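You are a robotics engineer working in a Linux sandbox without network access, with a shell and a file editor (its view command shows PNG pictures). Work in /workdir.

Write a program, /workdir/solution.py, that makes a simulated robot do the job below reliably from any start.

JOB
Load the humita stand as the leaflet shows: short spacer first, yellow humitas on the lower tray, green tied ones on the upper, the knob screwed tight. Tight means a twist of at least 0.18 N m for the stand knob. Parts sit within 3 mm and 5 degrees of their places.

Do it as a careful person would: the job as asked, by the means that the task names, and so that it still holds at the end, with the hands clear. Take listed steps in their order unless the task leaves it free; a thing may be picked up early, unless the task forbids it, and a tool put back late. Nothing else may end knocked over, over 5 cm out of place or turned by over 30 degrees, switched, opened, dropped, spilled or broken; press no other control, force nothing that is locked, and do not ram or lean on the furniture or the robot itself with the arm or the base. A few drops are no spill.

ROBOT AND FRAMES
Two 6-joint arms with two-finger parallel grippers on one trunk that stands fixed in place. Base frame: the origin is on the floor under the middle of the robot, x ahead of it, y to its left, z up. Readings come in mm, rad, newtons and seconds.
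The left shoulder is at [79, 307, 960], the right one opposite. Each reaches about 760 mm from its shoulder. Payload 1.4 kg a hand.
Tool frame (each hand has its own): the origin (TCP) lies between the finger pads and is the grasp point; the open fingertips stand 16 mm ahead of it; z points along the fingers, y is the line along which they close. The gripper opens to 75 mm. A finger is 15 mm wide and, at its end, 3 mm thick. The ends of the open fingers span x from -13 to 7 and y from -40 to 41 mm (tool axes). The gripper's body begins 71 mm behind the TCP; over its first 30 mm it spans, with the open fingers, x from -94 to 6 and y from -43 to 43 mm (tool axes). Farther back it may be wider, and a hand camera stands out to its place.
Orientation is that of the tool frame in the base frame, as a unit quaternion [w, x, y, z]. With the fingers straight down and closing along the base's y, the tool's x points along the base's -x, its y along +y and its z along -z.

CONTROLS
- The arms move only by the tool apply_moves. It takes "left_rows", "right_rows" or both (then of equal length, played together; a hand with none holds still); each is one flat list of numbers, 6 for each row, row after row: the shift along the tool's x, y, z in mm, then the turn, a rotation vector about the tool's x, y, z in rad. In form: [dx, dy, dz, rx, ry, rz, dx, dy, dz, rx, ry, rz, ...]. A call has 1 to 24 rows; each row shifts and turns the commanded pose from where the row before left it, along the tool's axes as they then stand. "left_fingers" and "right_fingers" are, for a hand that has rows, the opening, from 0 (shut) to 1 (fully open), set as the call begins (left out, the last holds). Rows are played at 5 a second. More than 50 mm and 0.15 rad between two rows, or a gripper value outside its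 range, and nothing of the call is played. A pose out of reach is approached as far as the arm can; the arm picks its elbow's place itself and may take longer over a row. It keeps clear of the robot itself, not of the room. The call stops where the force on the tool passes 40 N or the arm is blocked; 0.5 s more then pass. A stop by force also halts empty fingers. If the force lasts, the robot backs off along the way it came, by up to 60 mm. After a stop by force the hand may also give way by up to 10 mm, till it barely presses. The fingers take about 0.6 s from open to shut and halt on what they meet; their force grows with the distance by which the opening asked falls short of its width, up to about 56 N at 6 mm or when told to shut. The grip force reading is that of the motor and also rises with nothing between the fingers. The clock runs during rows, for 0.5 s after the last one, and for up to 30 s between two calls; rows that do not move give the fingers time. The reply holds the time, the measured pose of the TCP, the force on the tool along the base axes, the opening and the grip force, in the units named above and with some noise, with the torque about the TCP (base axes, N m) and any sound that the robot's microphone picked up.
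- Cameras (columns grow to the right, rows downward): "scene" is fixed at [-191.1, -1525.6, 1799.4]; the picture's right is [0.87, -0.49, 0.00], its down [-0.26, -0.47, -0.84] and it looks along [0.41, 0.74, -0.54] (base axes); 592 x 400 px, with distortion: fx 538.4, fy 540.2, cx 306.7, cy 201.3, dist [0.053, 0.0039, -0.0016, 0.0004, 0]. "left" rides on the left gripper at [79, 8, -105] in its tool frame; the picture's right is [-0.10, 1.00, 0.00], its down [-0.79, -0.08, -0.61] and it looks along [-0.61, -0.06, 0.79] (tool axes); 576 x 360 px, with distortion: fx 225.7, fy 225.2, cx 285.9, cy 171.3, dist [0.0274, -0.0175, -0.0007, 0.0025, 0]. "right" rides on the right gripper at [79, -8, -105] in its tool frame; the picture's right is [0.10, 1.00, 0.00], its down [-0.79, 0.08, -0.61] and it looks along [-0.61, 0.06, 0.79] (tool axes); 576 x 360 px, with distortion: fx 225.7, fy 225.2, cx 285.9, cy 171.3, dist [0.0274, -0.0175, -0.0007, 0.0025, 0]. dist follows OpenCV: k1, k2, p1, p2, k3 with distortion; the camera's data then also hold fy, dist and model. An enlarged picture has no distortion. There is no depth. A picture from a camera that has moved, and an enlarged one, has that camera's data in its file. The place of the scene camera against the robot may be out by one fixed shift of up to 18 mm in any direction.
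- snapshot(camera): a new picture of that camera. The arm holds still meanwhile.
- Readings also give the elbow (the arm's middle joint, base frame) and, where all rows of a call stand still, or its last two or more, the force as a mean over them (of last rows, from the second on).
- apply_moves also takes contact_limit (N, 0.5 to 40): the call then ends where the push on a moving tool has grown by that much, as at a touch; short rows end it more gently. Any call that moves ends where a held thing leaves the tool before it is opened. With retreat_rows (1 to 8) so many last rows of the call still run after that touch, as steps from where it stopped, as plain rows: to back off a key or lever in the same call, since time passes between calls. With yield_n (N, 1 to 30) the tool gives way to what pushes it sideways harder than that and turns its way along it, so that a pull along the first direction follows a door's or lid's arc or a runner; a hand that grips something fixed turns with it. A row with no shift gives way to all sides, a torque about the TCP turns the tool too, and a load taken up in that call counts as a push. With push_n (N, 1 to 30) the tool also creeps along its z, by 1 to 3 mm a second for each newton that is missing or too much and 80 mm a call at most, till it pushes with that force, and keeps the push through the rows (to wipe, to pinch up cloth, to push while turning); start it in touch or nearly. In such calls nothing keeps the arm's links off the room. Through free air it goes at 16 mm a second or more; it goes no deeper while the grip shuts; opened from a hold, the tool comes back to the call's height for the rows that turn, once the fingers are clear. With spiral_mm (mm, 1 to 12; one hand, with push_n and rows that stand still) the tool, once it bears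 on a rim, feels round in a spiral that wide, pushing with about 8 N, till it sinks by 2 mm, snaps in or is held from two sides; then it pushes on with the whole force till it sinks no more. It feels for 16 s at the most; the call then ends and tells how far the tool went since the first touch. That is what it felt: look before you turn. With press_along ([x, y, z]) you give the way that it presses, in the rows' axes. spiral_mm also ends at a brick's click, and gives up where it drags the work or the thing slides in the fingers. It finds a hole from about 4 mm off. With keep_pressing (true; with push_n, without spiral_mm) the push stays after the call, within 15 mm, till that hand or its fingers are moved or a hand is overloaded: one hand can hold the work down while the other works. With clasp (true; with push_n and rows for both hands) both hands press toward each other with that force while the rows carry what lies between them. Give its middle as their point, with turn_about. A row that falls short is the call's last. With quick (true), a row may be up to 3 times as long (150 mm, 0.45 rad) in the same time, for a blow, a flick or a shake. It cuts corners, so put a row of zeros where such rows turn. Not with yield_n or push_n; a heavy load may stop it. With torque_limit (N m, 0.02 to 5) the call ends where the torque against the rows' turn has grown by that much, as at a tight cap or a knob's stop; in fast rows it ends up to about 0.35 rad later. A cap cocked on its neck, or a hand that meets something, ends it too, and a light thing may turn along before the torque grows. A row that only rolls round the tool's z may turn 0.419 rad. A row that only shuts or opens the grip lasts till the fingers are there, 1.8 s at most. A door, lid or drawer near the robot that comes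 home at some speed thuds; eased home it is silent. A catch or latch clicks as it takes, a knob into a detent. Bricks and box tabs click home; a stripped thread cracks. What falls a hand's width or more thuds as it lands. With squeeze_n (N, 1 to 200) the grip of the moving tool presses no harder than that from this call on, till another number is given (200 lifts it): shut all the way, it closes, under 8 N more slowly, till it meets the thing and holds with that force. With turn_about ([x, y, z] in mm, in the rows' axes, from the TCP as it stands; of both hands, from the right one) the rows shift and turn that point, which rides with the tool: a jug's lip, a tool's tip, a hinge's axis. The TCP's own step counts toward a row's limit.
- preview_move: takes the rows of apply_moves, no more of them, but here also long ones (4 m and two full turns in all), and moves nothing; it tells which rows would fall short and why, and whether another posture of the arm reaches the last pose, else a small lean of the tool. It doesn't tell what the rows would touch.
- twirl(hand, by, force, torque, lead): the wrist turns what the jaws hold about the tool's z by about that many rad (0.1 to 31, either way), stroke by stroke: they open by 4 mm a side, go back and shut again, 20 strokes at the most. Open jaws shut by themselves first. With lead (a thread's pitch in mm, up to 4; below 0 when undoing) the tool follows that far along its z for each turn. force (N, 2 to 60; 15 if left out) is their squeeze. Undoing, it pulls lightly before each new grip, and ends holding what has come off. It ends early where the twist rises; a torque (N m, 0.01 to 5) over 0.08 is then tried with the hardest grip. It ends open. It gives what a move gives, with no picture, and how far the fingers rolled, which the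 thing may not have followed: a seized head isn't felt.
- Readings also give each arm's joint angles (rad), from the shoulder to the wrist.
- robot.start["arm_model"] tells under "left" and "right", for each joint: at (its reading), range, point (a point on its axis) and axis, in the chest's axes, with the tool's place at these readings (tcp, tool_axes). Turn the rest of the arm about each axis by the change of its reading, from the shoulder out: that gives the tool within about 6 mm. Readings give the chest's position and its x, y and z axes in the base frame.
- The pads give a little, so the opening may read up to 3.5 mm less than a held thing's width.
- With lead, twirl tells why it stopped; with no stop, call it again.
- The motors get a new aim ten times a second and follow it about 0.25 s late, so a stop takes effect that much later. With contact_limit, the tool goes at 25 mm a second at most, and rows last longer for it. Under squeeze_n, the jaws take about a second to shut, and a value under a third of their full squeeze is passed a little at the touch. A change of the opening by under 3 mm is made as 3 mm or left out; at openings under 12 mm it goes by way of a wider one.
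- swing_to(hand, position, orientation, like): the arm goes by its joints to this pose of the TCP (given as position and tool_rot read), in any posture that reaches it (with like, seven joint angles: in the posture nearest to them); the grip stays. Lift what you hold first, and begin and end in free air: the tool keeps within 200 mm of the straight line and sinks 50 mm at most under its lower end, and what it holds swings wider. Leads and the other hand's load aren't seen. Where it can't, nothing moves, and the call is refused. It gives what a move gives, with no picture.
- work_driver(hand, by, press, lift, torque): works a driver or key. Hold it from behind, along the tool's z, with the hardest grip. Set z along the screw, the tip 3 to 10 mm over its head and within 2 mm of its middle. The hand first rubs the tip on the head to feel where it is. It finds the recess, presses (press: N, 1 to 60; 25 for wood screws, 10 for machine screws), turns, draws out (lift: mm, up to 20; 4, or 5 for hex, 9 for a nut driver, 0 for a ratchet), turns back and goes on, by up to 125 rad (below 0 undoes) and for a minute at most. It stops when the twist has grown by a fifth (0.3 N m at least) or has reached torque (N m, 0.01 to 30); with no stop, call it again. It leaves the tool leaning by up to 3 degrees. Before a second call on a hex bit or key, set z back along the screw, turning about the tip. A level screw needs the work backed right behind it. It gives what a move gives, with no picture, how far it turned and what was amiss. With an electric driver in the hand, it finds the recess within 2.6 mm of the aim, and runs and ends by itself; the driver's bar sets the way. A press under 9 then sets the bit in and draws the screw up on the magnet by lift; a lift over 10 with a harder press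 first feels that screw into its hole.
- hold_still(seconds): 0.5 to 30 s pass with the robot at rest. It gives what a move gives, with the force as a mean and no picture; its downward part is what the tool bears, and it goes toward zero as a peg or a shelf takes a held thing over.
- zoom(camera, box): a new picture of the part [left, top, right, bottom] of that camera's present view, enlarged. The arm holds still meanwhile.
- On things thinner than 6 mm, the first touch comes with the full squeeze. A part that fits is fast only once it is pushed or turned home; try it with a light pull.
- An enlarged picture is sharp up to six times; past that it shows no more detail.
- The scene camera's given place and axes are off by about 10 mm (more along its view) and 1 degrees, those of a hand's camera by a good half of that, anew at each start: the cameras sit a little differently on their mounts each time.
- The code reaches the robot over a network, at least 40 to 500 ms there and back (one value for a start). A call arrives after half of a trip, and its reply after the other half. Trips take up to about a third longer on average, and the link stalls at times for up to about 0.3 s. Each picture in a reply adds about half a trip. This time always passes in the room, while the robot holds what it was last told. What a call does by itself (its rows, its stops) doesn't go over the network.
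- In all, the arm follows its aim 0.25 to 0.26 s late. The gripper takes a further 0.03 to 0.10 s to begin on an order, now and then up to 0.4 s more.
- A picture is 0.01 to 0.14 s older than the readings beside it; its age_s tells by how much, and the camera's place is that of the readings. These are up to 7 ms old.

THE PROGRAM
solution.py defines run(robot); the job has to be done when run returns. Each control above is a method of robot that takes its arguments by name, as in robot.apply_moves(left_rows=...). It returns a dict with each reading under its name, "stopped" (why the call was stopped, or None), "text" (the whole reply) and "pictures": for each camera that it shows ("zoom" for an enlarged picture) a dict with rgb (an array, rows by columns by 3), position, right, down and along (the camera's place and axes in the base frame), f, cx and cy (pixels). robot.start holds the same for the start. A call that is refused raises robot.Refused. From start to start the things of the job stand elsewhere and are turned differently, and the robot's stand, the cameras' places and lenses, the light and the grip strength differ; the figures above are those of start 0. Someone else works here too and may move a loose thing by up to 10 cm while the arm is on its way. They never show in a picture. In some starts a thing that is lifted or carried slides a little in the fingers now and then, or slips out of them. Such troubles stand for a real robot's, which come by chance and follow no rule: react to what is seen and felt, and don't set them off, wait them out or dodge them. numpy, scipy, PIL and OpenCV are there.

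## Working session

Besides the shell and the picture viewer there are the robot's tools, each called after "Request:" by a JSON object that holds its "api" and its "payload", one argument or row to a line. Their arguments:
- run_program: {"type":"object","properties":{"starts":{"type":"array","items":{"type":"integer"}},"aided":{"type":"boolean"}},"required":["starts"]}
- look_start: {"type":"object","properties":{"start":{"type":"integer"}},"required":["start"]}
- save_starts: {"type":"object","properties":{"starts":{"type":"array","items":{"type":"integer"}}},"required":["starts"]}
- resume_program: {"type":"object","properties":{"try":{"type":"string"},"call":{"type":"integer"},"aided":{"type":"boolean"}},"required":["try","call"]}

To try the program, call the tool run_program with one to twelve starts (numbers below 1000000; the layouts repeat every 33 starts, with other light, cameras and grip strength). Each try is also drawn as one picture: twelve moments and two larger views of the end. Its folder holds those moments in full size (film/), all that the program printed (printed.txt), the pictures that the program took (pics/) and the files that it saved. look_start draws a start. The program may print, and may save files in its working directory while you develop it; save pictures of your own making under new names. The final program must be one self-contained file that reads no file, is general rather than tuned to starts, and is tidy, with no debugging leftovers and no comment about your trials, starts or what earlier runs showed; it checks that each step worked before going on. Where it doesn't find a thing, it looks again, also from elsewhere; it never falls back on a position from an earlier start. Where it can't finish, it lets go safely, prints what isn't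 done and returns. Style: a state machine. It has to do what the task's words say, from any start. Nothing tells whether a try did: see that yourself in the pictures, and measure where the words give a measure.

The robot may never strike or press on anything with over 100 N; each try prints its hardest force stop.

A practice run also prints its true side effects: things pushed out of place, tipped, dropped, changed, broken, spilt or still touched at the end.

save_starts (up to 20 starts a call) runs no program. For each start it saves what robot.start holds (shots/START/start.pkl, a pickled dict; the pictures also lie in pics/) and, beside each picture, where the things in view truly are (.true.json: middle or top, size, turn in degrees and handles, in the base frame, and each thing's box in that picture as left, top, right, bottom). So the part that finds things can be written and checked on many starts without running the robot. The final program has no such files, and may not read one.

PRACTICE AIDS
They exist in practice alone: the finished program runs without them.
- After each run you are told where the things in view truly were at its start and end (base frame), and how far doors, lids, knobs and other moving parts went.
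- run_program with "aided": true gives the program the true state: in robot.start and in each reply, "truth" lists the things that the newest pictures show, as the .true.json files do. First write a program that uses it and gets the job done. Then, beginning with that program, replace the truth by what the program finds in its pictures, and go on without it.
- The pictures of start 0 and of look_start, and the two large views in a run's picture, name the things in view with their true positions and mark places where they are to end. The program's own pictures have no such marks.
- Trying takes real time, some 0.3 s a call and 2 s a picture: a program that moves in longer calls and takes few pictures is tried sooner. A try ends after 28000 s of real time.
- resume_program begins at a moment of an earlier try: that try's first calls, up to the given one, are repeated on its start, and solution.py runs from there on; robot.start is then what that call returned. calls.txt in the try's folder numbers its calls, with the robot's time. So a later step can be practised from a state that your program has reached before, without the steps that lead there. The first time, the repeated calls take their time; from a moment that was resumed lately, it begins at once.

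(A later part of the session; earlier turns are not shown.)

```bash
cd /workdir; cat src/p1* src/p2* src/p3*
```

```text
"""Load the humita stand: short spacer, tray, yellow humitas, long spacer, tray, green humitas, knob.

Lengths are in mm, angles in rad, forces in N. Poses are 4 x 4 matrices in the base frame.
"""
import collections
import copy
import functools
import itertools

import cv2
import numpy as np
from scipy.optimize import least_squares
from scipy.spatial import cKDTree
from scipy.spatial.transform import Rotation

# ---------------------------------------------------------------- poses

deg = np.radians
norm = np.linalg.norm
UP = np.array([0.0, 0.0, 1.0])


def pose(position=(0, 0, 0), turn=(0, 0, 0)):
    """Pose from a position and a rotation vector."""
    T = np.eye(4)
    T[:3, :3] = cv2.Rodrigues(np.array(turn, float))[0]
    T[:3, 3] = position
    return T


def shift(x=0.0, y=0.0, z=0.0):
    T = np.zeros(np.broadcast(x, y, z).shape + (4, 4)) + np.eye(4)
    T[..., 0, 3], T[..., 1, 3], T[..., 2, 3] = x, y, z
    return T


def spin(axis, angle):
    """Turn about the x (0), y (1) or z (2) axis; the angle may be an array."""
    T = np.zeros(np.shape(angle) + (4, 4)) + np.eye(4)
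    i, j = (axis + 1) % 3, (axis + 2) % 3
    T[..., i, i] = T[..., j, j] = np.cos(angle)
    T[..., j, i] = np.sin(angle)
    T[..., i, j] = -np.sin(angle)
    return T


def inv(T):
    return np.linalg.inv(T)


def apply(T, points):
    return np.asarray(points, float) @ np.swapaxes(T[..., :3, :3], -1, -2) + (
        T[..., None, :3, 3] if T.ndim > 2 else T[:3, 3])


def turn_of(T):
    return Rotation.from_matrix(T[..., :3, :3]).as_rotvec()


def yaw_of(T):
    return np.arctan2(T[..., 1, 0] - T[..., 0, 1], T[..., 0, 0] + T[..., 1, 1])


def tilt_of(T):
    return np.arccos(np.clip(T[..., 2, 2], -1, 1))


def upright(x, y, z, yaw=0.0):
    return shift(x, y, z) @ spin(2, yaw)


def pointing(azimuth, tilt):
    """Tool orientation: fingers down, leaning by tilt toward the azimuth, closing level."""
    return spin(2, azimuth) @ spin(1, np.pi - np.asarray(tilt))


def heading(vector):
    return np.arctan2(vector[..., 1], vector[..., 0])


def wrap(angle, period=2 * np.pi):
    return (angle + period / 2) % period - period / 2


def ring(radius, z=0.0, count=48):
    a = np.arange(count) * 2 * np.pi / count
    return np.c_[radius * np.cos(a), radius * np.sin(a), np.full(count, z)]


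def grid(*axes):
    """All combinations of the axes' values, as one flat array for each axis."""
    return [g.ravel() for g in np.meshgrid(*axes, indexing='ij')]


# ---------------------------------------------------------------- kinematics
# Joints: azimuth, shoulder, elbow, wrist pitch, wrist yaw, roll; the same signs on both arms.

SIGN = {'left': 1, 'right': -1}
UPPER, FORE, WRIST, ELBOW_BEND = 264.0, 252.25, 74.0, 0.24
WRIST_IN_TOOL = np.array([-44.04, 0.0, -166.3])
Q_MIN = np.array([-2.0, -1.2, 0.55, -1.5, -1.45, -2.02])
Q_MAX = np.array([2.0, 1.95, 2.8, 1.49, 1.45, 2.0])
COMMAND_MIN, COMMAND_MAX = Q_MIN - (0, 0, 0.22, 0.03, 0.05, 0.03), Q_MAX + (0, 0.05, 0.1, 0.03, 0.05, 0.04)


def shoulder(side):
    return np.array([60.0, 300.0 * SIGN[side], 960.0])


def chain(side, q):
    """Frames of the six joints and of the tool."""
    q = np.moveaxis(np.asarray(q, float), -1, 0)
    frames = [shift(*shoulder(side)) @ spin(2, q[0])]
    frames.append(frames[-1] @ shift(x=20) @ spin(1, q[1]))
    frames.append(frames[-1] @ shift(z=UPPER) @ spin(1, q[2] - ELBOW_BEND))
    frames.append(frames[-1] @ shift(z=FORE) @ spin(1, q[3] + ELBOW_BEND))
    frames.append(frames[-1] @ shift(z=WRIST) @ spin(0, q[4]))
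    frames.append(frames[-1] @ spin(2, q[5]))
    return frames + [frames[-1] @ shift(*-WRIST_IN_TOOL)]


def forward(side, q):
    return chain(side, q)[-1]


def inverse(side, T):
    """Joints for a tool pose; a pose beyond reach gives an elbow angle below its range."""
    w = T[..., :3, 3] + T[..., :3, :3] @ WRIST_IN_TOOL - shoulder(side)
    azimuth = np.arctan2(w[..., 1], w[..., 0])
    M = spin(2, -azimuth) @ T
    pitch = np.arctan2(M[..., 0, 2], M[..., 2, 2]) % (2 * np.pi)
    r = np.hypot(w[..., 0], w[..., 1]) - 20 - WRIST * np.sin(pitch)
    z = w[..., 2] - WRIST * np.cos(pitch)
    c = (r * r + z * z - UPPER ** 2 - FORE ** 2) / (2 * UPPER * FORE)
    bend = np.where(c > 1, 1 - c - 1.0, np.arccos(np.clip(c, -1, 1)))
    lift = np.arctan2(r, z) - np.arctan2(FORE * np.sin(bend), UPPER + FORE * np.cos(bend))
    return np.stack([azimuth, lift, bend + ELBOW_BEND, pitch - lift - bend - ELBOW_BEND,
                     -np.arcsin(np.clip(M[..., 1, 2], -1, 1)), np.arctan2(M[..., 1, 0], M[..., 1, 1])], -1)


def jacobian(side, q, point=(0, 0, 0)):
    """Shift (rows 0-2) of a point of the tool, and turn (rows 3-5), for each joint's motion."""
    frames = chain(side, q)
    tip = frames[-1][..., :3, :3] @ np.array(point, float) + frames[-1][..., :3, 3]
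    axes = [F[..., :3, k] for F, k in zip(frames, (2, 1, 1, 1, 0, 2))]
    return np.stack([np.concatenate([np.cross(a, tip - F[..., :3, 3]), a], -1)
                     for F, a in zip(frames, axes)], -1)


def joint_room(q):
    """Least distance of the joints from the ends of their ranges."""
    return np.minimum(q - Q_MIN, Q_MAX - q).min(-1)


# ---------------------------------------------------------------- the arm's true pose

CAMERA_MOUNT = {'left': pose((79.3, 7.7, -104.2), (-0.496, -0.548, 1.602)),
                'right': pose((79.1, -7.7, -104.0), (-0.533, -0.484, 1.4155))}
STIFFNESS = np.array([80, 80, 80, 10, 10, 10.0])                 # N m / rad
FRICTION = np.array([5.5, 7, 7.5, 10.8, 11, 10.5]) * 1e-3        # lag of a moving joint without load
FRICTION_GROWTH = np.array([0, 1.7, 1.7, 8, 8, 0]) * 1e-3        # and for each N m that it bears
DROOP = np.array([0, 3.4, 3.3, -1, 0, 0]) * 1e-3
BACKLASH = np.array([2.7, 1.5, 0.8, 1.4, 1.8, 0.9]) * 1e-3
MOST_SAG = 62.0                                                  # a greater lead of the command counts as a blocked arm
MID_POSTURE = np.array([0, 0.7, 1.3, 0.9, 0, 0])


class Calibration:
    """How the true tool and camera poses follow from an arm's joint readings."""

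    PARTS = dict(base_turn=[0.015] * 3, base_shift=[15.0] * 3, mount_turn=[0.012] * 3,
                 mount_shift=[4.0] * 3, offset=[1e-4] + [0.045] * 5, gain=[0.005] * 5 + [0.001],
                 sag=[1e-6, 0.001, 0.001, 0.01, 0.01, 0.003], backlash=[0.0005] * 6)
    SPREAD = np.concatenate(list(PARTS.values()))

    def __init__(self, side, x=None):
        self.side = side
        self.x = np.zeros(len(self.SPREAD)) if x is None else x
        ends = np.cumsum([len(v) for v in self.PARTS.values()])
        self.part = dict(zip(self.PARTS, np.split(self.x * self.SPREAD, ends[:-1])))
        centre = shoulder(side) + (400, 0, -150)
        self.base = pose(centre + self.part['base_shift'], self.part['base_turn']) @ shift(*-centre)
        self.mount = pose(self.part['mount_shift'], self.part['mount_turn']) @ CAMERA_MOUNT[side]

    def torque(self, q):
        """Rough torque of the arm's own weight at each joint."""
        hand = -0.009 * jacobian(self.side, q, (-34, 0, -96))[..., 2, :]
        fore = 2.5 * np.sin(q[..., 1] + q[..., 2] - ELBOW_BEND)
        hand[..., 1] += fore + 6.2 * np.sin(q[..., 1])
        hand[..., 2] += fore
        return hand

    def error(self, q, torque, play):
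        p = self.part
        return (p['offset'] + p['gain'] * (q - MID_POSTURE) + p['sag'] * torque
                - (BACKLASH + p['backlash']) * play)

    def tool(self, q, play=0.0, torque=None):
        torque = self.torque(q) if torque is None else torque
        return self.base @ forward(self.side, q + self.error(q, torque, play))

    def joints(self, T, play=0.0):
        """Joint readings at which the tool truly has pose T."""
        true = inverse(self.side, inv(self.base) @ T)
        q = true - self.part['offset']
        return true - self.error(q, self.torque(q), play)


# ---------------------------------------------------------------- moving an arm

class Trouble(Exception):
    """A step did not work out as it should."""


def play_after(play, path):
    """Where the joints sit in their backlash once they have gone this way."""
    for step in np.diff(path, axis=0):
        play = np.clip(play + step / np.maximum(BACKLASH, 0.002), -1, 1)
    return play


class Arm:
    """Joint-space control of one soft arm, with its friction and the sag under a load made good."""

    def __init__(self, robot, side):
        self.robot, self.side = robot, side
        self.cal = Calibration(side)
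        self.q = None
        self.play = np.zeros(6)             # where each joint sits in its backlash, -1 to 1
        self.weight = 0.0                   # of what the hand holds
        self.push = np.zeros(3)             # the force that the hand is to exert besides
        self.held = None
        self.opening = 75.0
        self.samples, self.table_colour = [], None      # pictures of the table, and its colour in them
        self.read(robot.start)
        self.command = self.q.copy()
        self.anchored = False               # whether the robot's own aim is known to equal the command

    def read(self, reply):
        side, s = self.side, SIGN[self.side]
        j = reply[side + '_joint angles']
        q = np.array([-s * j[0], j[1], j[3], j[4], -s * (j[5] - np.pi / 2), -s * j[6]])
        J = jacobian(side, q)[:3]
        miss = reply[side + '_position'] - forward(side, q)[:3, 3]
        q += J.T @ np.linalg.solve(J @ J.T + 200.0 ** 2 * np.eye(3), miss)
        if self.q is not None:
            self.play = play_after(self.play, [self.q, q])
        self.q = q
        self.force = np.array(reply[side + '_contact_force'])
        self.moment = np.array(reply[side + '_moment'])
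        self.width = reply[side + '_gripper_width']
        self.clock = reply['clock']
        self.reply = reply

    @property
    def tool(self):
        return self.cal.tool(self.q, self.play)

    def load(self, q):
        """Torque at each joint from the push, and from as much of the held weight as the arm can bear."""
        J = jacobian(self.side, q)[..., :3, :] * 1e-3
        give = norm(J @ (J[..., 2, :] / STIFFNESS)[..., None], axis=-2) * 1e3
        return -np.minimum(self.weight, MOST_SAG / give) * J[..., 2, :] - self.push @ J

    def sag(self, q):
        """What the command needs beyond the joints' angles to hold them there, friction apart."""
        return -self.load(q) / STIFFNESS - DROOP

    def friction(self, q):
        return FRICTION + FRICTION_GROWTH * np.abs(self.cal.torque(q) + self.load(q))

    @property
    def lag(self):
        """How far the command is ahead of the joints, beyond what the load explains."""
        return self.command - self.q - self.sag(self.q)

    def anchor(self):
        """Give the arm an absolute aim, so that the commanded pose is known from here on."""
        aim, s = np.clip(self.q + self.sag(self.q), COMMAND_MIN, COMMAND_MAX), SIGN[self.side]
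        T = forward(self.side, aim)
        x, y, z, w = Rotation.from_matrix(T[:3, :3]).as_quat().tolist()
        like = np.array([-s * aim[0], aim[1], 0, aim[2], aim[3], np.pi / 2 - s * aim[4], -s * aim[5]])
        try:
            self.read(self.robot.swing_to(hand=self.side, position=T[:3, 3].tolist(),
                                          orientation=[w, x, y, z], like=like.tolist()))
        except self.robot.Refused:
            return
        self.command, self.anchored = aim, not self.reply['stopped']

    def send(self, commands, wait=0, opening=None, **options):
        """Play joint commands as rows. Returns why the arm did not get through them, or None."""
        if not self.anchored:
            self.anchor()
        steps = []
        for q in np.clip(np.reshape(commands, (-1, 6)), COMMAND_MIN, COMMAND_MAX):
            before = steps[-1] if steps else self.command
            move = inv(forward(self.side, before)) @ forward(self.side, q)
            count = int(max(norm(move[:3, 3]) / 44, norm(turn_of(move)) / 0.135)) + 1
            steps += [before + (q - before) * k / count for k in range(1, count + 1)]
        steps += [steps[-1] if steps else self.command] * wait
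        if opening is not None:
            self.opening = opening
            options[self.side + '_fingers'] = float(np.clip(opening / 75, 0, 1))
        for part in np.array_split(steps, (len(steps) + 23) // 24):
            poses = forward(self.side, np.vstack([self.command, part]))
            moves = inv(poses[:-1]) @ poses[1:]
            rows = np.round(np.c_[moves[:, :3, 3], turn_of(moves)], 7)
            self.read(self.robot.apply_moves(**{self.side + '_rows': rows.ravel().tolist()}, **options))
            self.command = part[-1]
            why = self.reply['stopped'] or next((key for key in self.reply if 'out of reach' in key), None)
            if why:
                self.command, self.anchored = self.q.copy(), False
                return why
        return None

    def commands(self, rows):
        """Commands that draw the joints, against their friction, through these angles."""
        lead, last, commands = self.lag, self.q.copy(), []
        for q, sag, friction in zip(rows, self.sag(rows), self.friction(rows)):
            moved = np.abs(q - last) > 0.0015
            lead = np.where(moved, 0.95 * friction * np.sign(q - last), lead)
            last = np.where(moved, q, last)
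            commands.append(last + lead + sag)
        return commands

    def follow(self, waypoints, speed=200.0, wait=0, **options):
        """Move through joint waypoints, starting and ending gently."""
        if not self.anchored:
            self.anchor()
        path = np.vstack([self.q, waypoints])
        fine = np.vstack([np.linspace(a, b, 6, endpoint=False) for a, b in zip(path, path[1:])] + [path[-1]])
        length = np.r_[0, np.cumsum(np.maximum(norm(np.diff(forward(self.side, fine)[:, :3, 3], axis=0), axis=1),
                                               norm(np.diff(fine, axis=0), axis=1) * 200) + 1e-6)]
        count = int(length[-1] / (speed / 5)) + 1
        weights = np.ones(count + 2 * (count > 1))
        weights[0], weights[-1] = 0.6, 0.25
        weights[-2:-1] = 0.6
        marks = np.cumsum(weights) / weights.sum() * length[-1]
        rows = np.stack([np.interp(marks, length, fine[:, j]) for j in range(6)], -1)
        play, why = self.play, self.send(self.commands(rows), wait, **options)
        if not why:
            self.play = play_after(play, np.vstack([path[0], rows + np.outer(marks / marks[-1], self.q - rows[-1])]))
        return why

    def through(self, poses):
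        """Joint waypoints for a series of tool poses that begins near the present one."""
        q = self.cal.joints(poses, self.play)
        return self.cal.joints(poses, np.clip(self.play + (q - self.q) / np.maximum(2 * BACKLASH, 0.004), -1, 1))

    def glide(self, T, speed=60.0, wait=0, **options):
        """Move the tool in a straight line."""
        start = self.tool
        turn, way = turn_of(inv(start) @ T), T[:3, 3] - start[:3, 3]
        count = int(max(norm(way) / 12, norm(turn) / 0.1)) + 1
        path = self.through(np.array([shift(*way * k / count) @ start @ pose(turn=turn * k / count)
                                      for k in range(1, count + 1)]))
        if joint_room(path).min() < -0.17:
            raise Trouble('a pose is out of reach')
        why = self.follow(path, speed, wait, **options)
        if why and 'out of reach' in why:
            why = self.follow(path[norm(path - self.q, axis=1).argmin():], speed, wait, **options)
        self.check_hold()
        if why and 'out of reach' not in why:
            raise Trouble('the %s arm was stopped: %s' % (self.side, why))

    def miss(self, T, point=(0, 0, 0)):
        """How far a point of the tool is from where it would be at pose T."""
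        return norm(apply(T, point) - apply(self.tool, point))

    def settle(self, T, level=0.8, height=1.5, turn=deg(1.0), point=(0, 0, 0), tries=6):
        """Correct the tool's pose till a point of it is within the tolerances. True on success."""
        scale = 1 / np.array([level, level, height, turn, turn, turn])
        boost = np.zeros(6)
        for attempt in range(tries + 1):
            now = self.tool
            miss = np.r_[apply(T, point) - apply(now, point), turn_of(T @ inv(now))] * scale
            if max(norm(miss[:2]), abs(miss[2]), norm(miss[3:])) < 1:
                return True
            if attempt < tries:
                lag, friction, before = self.lag, self.friction(self.q), self.q.copy()
                step = self.best_step(jacobian(self.side, self.q, point) * scale[:, None], miss, lag)
                way = np.sign(step)
                slack = np.where(way * lag > 0.5 * friction, 0.5, 1) * np.maximum(0, 0.85 * friction - way * lag)
                step += way * BACKLASH * (1 - way * self.play)
                most = 1.5 * friction + 0.008
                self.send([self.q + step + self.sag(self.q) + np.clip(lag + way * (slack + boost), -most, most)], wait=1)
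                stuck = (way != 0) & (way * (self.q - before) < 0.3 * np.abs(step))
                boost = np.where(stuck, boost + 0.08 * friction, 0)
        return False

    @staticmethod
    def best_step(J, miss, lag):
        """Joint step that promises the least miss, given that each joint that moves is a little off."""
        best, best_cost = np.zeros(6), np.inf
        for use in np.array(list(itertools.product((False, True), repeat=6))[1:]):
            step = np.zeros(6)
            step[use] = np.linalg.lstsq(J[:, use], miss, rcond=None)[0]
            doubt = np.where(step * lag > 0, 0.0014, 0.0024) * use
            cost = norm(J @ step - miss) ** 2 + norm(J * doubt) ** 2
            if cost < best_cost:
                best, best_cost = step, cost
        return best

    def rest(self, rows=2, **options):
        return self.send([], rows, **options)

    def check_hold(self):
        """Raise Trouble if the fingers are no longer as far apart as the held thing is wide."""
        if self.held and self.width < 0.6 * GRIPS[self.held.kind].width:
            kind, self.held, self.weight = self.held.kind, None, 0.0
            raise Trouble('the %s is not in the hand' % kind)


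# ---------------------------------------------------------------- pictures

HAND_PICTURE = (576, 360)


class View:
    """One undistorted picture, with the arm's state when it was taken."""

    def __init__(self, picture, arm=None):
        self.rgb = np.asarray(picture['rgb'])
        self.f, self.centre = picture['f'], np.array([picture['cx'], picture['cy']])
        self.size = np.array(self.rgb.shape[1::-1])
        self.arm, self.layers, self.screens = arm, {}, []       # screens: convex clouds that bar the view
        self.given = shift(*picture['position'])
        U, _, V = np.linalg.svd(np.array([picture['right'], picture['down'], picture['along']]).T)
        self.given[:3, :3] = U @ V
        if arm:
            self.q = inverse(arm.side, self.given @ inv(CAMERA_MOUNT[arm.side]))
            self.play = np.clip(arm.play + (self.q - arm.q) / 0.004, -1, 1)
            self.width = arm.width
        self.update()

    def update(self):
        """Take over the arm's newest calibration."""
        if self.arm:
            self.tool = self.arm.cal.tool(self.q, self.play)
            self.camera = self.tool @ self.arm.cal.mount
        else:
            self.camera = self.given
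        self.eye = self.camera[:3, 3]

    def depth(self, points):
        return (np.asarray(points, float) - self.eye) @ self.camera[:3, 2]

    def project(self, points):
        p = (np.asarray(points, float) - self.eye) @ self.camera[:3, :3]
        return self.centre + self.f * p[..., :2] / np.maximum(p[..., 2:], 1.0)

    def sharpness(self, points):
        """Pixels a millimetre on level ground at these points."""
        far = norm(points - self.eye, axis=-1)
        return self.f / far * np.sqrt(np.abs(self.eye[2] - points[..., 2]) / far)

    def pitched(self, T, angle):
        """The pose in which a thing that shows at T on the table would appear, were the camera pitched by an angle."""
        true = self.camera @ spin(0, angle)
        ray = true[:3, :3] @ apply(inv(self.camera), T[:3, 3])
        return self.camera @ inv(true) @ upright(*self.eye + ray * (TABLE - self.eye[2]) / ray[2], yaw_of(T))

    def flatten(self, image, plane, xs, ys, fill=0):
        """The image as it lies on the z = 0 plane of a pose; rows are ys, columns xs."""
        X, Y = np.meshgrid(xs, ys)
        uv = self.project(apply(plane, np.stack([X, Y, 0 * X], -1))).astype('f4')
        return cv2.remap(image, uv[..., 0], uv[..., 1], cv2.INTER_LINEAR, borderValue=fill)


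def photograph(arm, points=None):
    """A picture from the hand's camera, enlarged round the given points."""
    size = np.array(HAND_PICTURE)
    centre, half = size / 2, size / 2
    if points is not None:
        lens = arm.robot.start['pictures'][arm.side]
        p = apply(inv(arm.tool @ arm.cal.mount), points)
        uv = np.clip(lens['f'] * p[:, :2] / np.maximum(p[:, 2:], 1) + (lens['cx'], lens['cy']), 0, size)
        half = size / 2 * np.clip((np.ptp(uv, axis=0) / size).max(), 1 / 6, 1)
        centre = np.clip((uv.min(0) + uv.max(0)) / 2, half, size - half)
    box = np.round(np.r_[centre - half, centre + half]).astype(int)
    return View(arm.robot.zoom(camera=arm.side, box=box.tolist())['pictures']['zoom'], arm)


# ---------------------------------------------------------------- the trays' holes as a marker

TABLE = 740.0
TRAY_FLOOR = 3.3
HOLES = np.vstack([ring(12.0 * k, TRAY_FLOOR, n) for k, n in enumerate((12, 16, 24, 28, 36, 40, 48, 56), 2)])
HOLE_RADIUS = norm(HOLES[:, :2], axis=1)


def dark_spots(view, plane):
    """Centres of small dark spots on a plane, and a map of the nearness to one (1 mm a cell)."""
    cell, blur = 0.5, 3.0
    axis = np.arange(-175, 175, cell)
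    grey = view.flatten(view.rgb.astype('f4').mean(2), plane, axis, axis)
    smooth = cv2.GaussianBlur(np.log(grey + 8), (0, 0), blur)
    xx, yy, xy = (cv2.Sobel(smooth, cv2.CV_32F, *order) / 4 for order in ((2, 0), (0, 2), (1, 1)))
    pit = ((xx + yy) / 2 - np.hypot((xx - yy) / 2, xy)) * blur ** 2
    peaks = (pit == cv2.dilate(pit, np.ones((9, 9)))) & (pit > 0.05)
    peaks[[0, -1]] = peaks[:, [0, -1]] = False
    y, x = np.nonzero(peaks)

    def between(a, b, c):
        return np.clip(0.5 * (a - c) / (a - 2 * b + c - 1e-9), -1, 1)

    spots = np.c_[axis[x] + cell * between(pit[y, x - 1], pit[y, x], pit[y, x + 1]),
                  axis[y] + cell * between(pit[y - 1, x], pit[y, x], pit[y + 1, x])]
    away = np.minimum(cv2.distanceTransform((~peaks).astype('u1'), cv2.DIST_L2, 5) * cell, 20)
    return spots, np.exp(-(away[::2, ::2] / 2.2) ** 2)


def match_holes(spots, nearness, span, scales):
    """Pair the spots with the pattern of holes: (holes found, their spots, the homography)."""
    middle, guesses = len(nearness) // 2, []
    inner = HOLES[HOLE_RADIUS < (61 if len(scales) > 1 else 97), :2]
    for scale, yaw in zip(*grid(scales, deg(np.arange(-45, 45, 3 if len(scales) > 1 else 1.5)))):
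        A = scale * spin(2, yaw)[:2, :2]
        votes = sum(nearness[y - span:y + span, x - span:x + span]
                    for x, y in np.round(inner @ A.T).astype(int) + middle)
        y, x = np.unravel_index(votes.argmax(), votes.shape)
        guesses.append((votes.max(), np.block([[A, np.array([[x - span], [y - span]])], [0, 0, 1]])))
    tree, best = cKDTree(spots), (np.zeros(0, int), None, None)
    for _, H in sorted(guesses, key=lambda g: -g[0])[:20]:
        for reach, tolerance in ((49, 4), (61, 3), (73, 3), (85, 2.5), (97, 2), (109, 1.5), (109, 1)):
            holes = HOLES[HOLE_RADIUS < reach, :2]
            away, index = tree.query(cv2.perspectiveTransform(holes[None], H)[0])
            found = np.nonzero(away < tolerance)[0]
            if len(found) < 14:
                continue
            if reach < 70:
                H[:2] = np.linalg.lstsq(np.c_[holes[found], np.ones(len(found))], spots[index[found]], rcond=None)[0].T
            else:
                better = cv2.findHomography(holes[found], spots[index[found]])[0]
                H = H if better is None else better
        if len(found) > len(best[0]):
            best = (found, spots[index[found]], H)
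    return best


def find_tray(view, guess, span=12, least=45):
    """A tray's pose from its holes, and how many were seen; its yaw is the one nearest the guess."""
    plane = guess @ shift(z=TRAY_FLOOR)
    spots, nearness = dark_spots(view, plane)
    if len(spots) < least:
        return None, 0
    found, seen, H = match_holes(spots, nearness, span, (0.93, 1, 1.07) if span > 20 else (1,))
    if len(found) < max(least, 0.4 * (norm(spots, axis=1) < 110).sum()):
        return None, 0
    rays = apply(inv(view.camera) @ plane, np.c_[seen, np.zeros(len(seen))])
    start = guess @ upright(H[0, 2], H[1, 2], 0, np.arctan2(H[1, 0] - H[0, 1], H[0, 0] + H[1, 1]))

    def misses(x):
        p = apply(inv(view.camera) @ start @ pose(x[:3], x[3:] / 100), HOLES[found])
        return (p[:, :2] - rays[:, :2] / rays[:, 2:] * p[:, 2:]).ravel()

    fit = least_squares(misses, np.zeros(6), loss='soft_l1', f_scale=0.1)
    if np.median(np.abs(fit.fun)) > 0.22:
        return None, 0
    return start @ pose(fit.x[:3], fit.x[3:] / 100), len(found)


class Calibrator:
    """Fits both arms' calibrations, and the poses of trays at rest, to the sightings of those trays."""

    def __init__(self, arms):
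        self.arms = arms
        self.markers = []       # [pose, whether it lies flat on the table]
        self.sightings = []     # (view, marker's index, its pose in the camera's frame, holes seen)

    def add_marker(self, T, on_table):
        self.markers.append([upright(*T[:2, 3], TABLE, yaw_of(T)) if on_table else T, on_table])
        return len(self.markers) - 1

    def add(self, view, marker, T, count):
        self.sightings.append((view, marker, inv(view.camera) @ T, count))

    def count(self, arm):
        return sum(view.arm is arm for view, *_ in self.sightings)

    def solve(self):
        """Returns the misses of the sightings, in units of what is usual."""
        size, groups = len(Calibration.SPREAD), []
        for arm in self.arms:
            own = [s for s in self.sightings if s[0].arm is arm]
            if own:
                q, seen = np.array([s[0].q for s in own]), np.array([s[2] for s in own])
                doubt = np.sqrt(1 + (norm(seen[:, :3, 3], axis=1) / 400) ** 4 + 40 / np.array([s[3] for s in own]))
                groups.append((arm, q, np.array([s[0].play for s in own]), arm.cal.torque(q),
                               [s[1] for s in own], seen, doubt))
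        free = np.array([(1, 1, 0, 0, 0, 1) if flat else (1,) * 6 for _, flat in self.markers])

        def markers(x):
            moves = x[size * len(groups):].reshape(-1, 6) * free
            return np.array([T @ pose(m[:3], m[3:] / 200) for (T, _), m in zip(self.markers, moves)])

        def misses(x):
            back, parts = inv(markers(x)), []
            for k, (arm, q, play, torque, index, seen, doubt) in enumerate(groups):
                cal = Calibration(arm.side, x[k * size:(k + 1) * size])
                D = back[index] @ cal.tool(q, play, torque) @ cal.mount @ seen
                turn = np.c_[D[:, 2, 1] - D[:, 1, 2], D[:, 0, 2] - D[:, 2, 0], D[:, 1, 0] - D[:, 0, 1]] / 2
                parts.append(np.c_[D[:, :3, 3] / 0.35, turn / 0.0012] / doubt[:, None])
            return np.vstack(parts)

        def cost(x):
            return np.r_[(misses(x) * trust[:, None]).ravel(), x[:size * len(groups)], x[size * len(groups):] * 1e-3]

        x = np.concatenate([g[0].cal.x for g in groups] + [np.zeros(free.size)])
        trust = np.ones(len(self.sightings))
        for _ in range(3):
            r = cost(x)
            J = np.array([cost(x + 1e-4 * e) - r for e in np.eye(len(x))]).T / 1e-4
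            x = x - np.linalg.lstsq(J, r, rcond=None)[0]
            trust = 1 / np.sqrt(1 + (misses(x) ** 2).mean(1) / 6)
        left = misses(x)
        for marker, T in zip(self.markers, markers(x)):
            marker[0] = T
        for k, group in enumerate(groups):
            group[0].cal = Calibration(group[0].side, x[k * size:(k + 1) * size])
        return left
```

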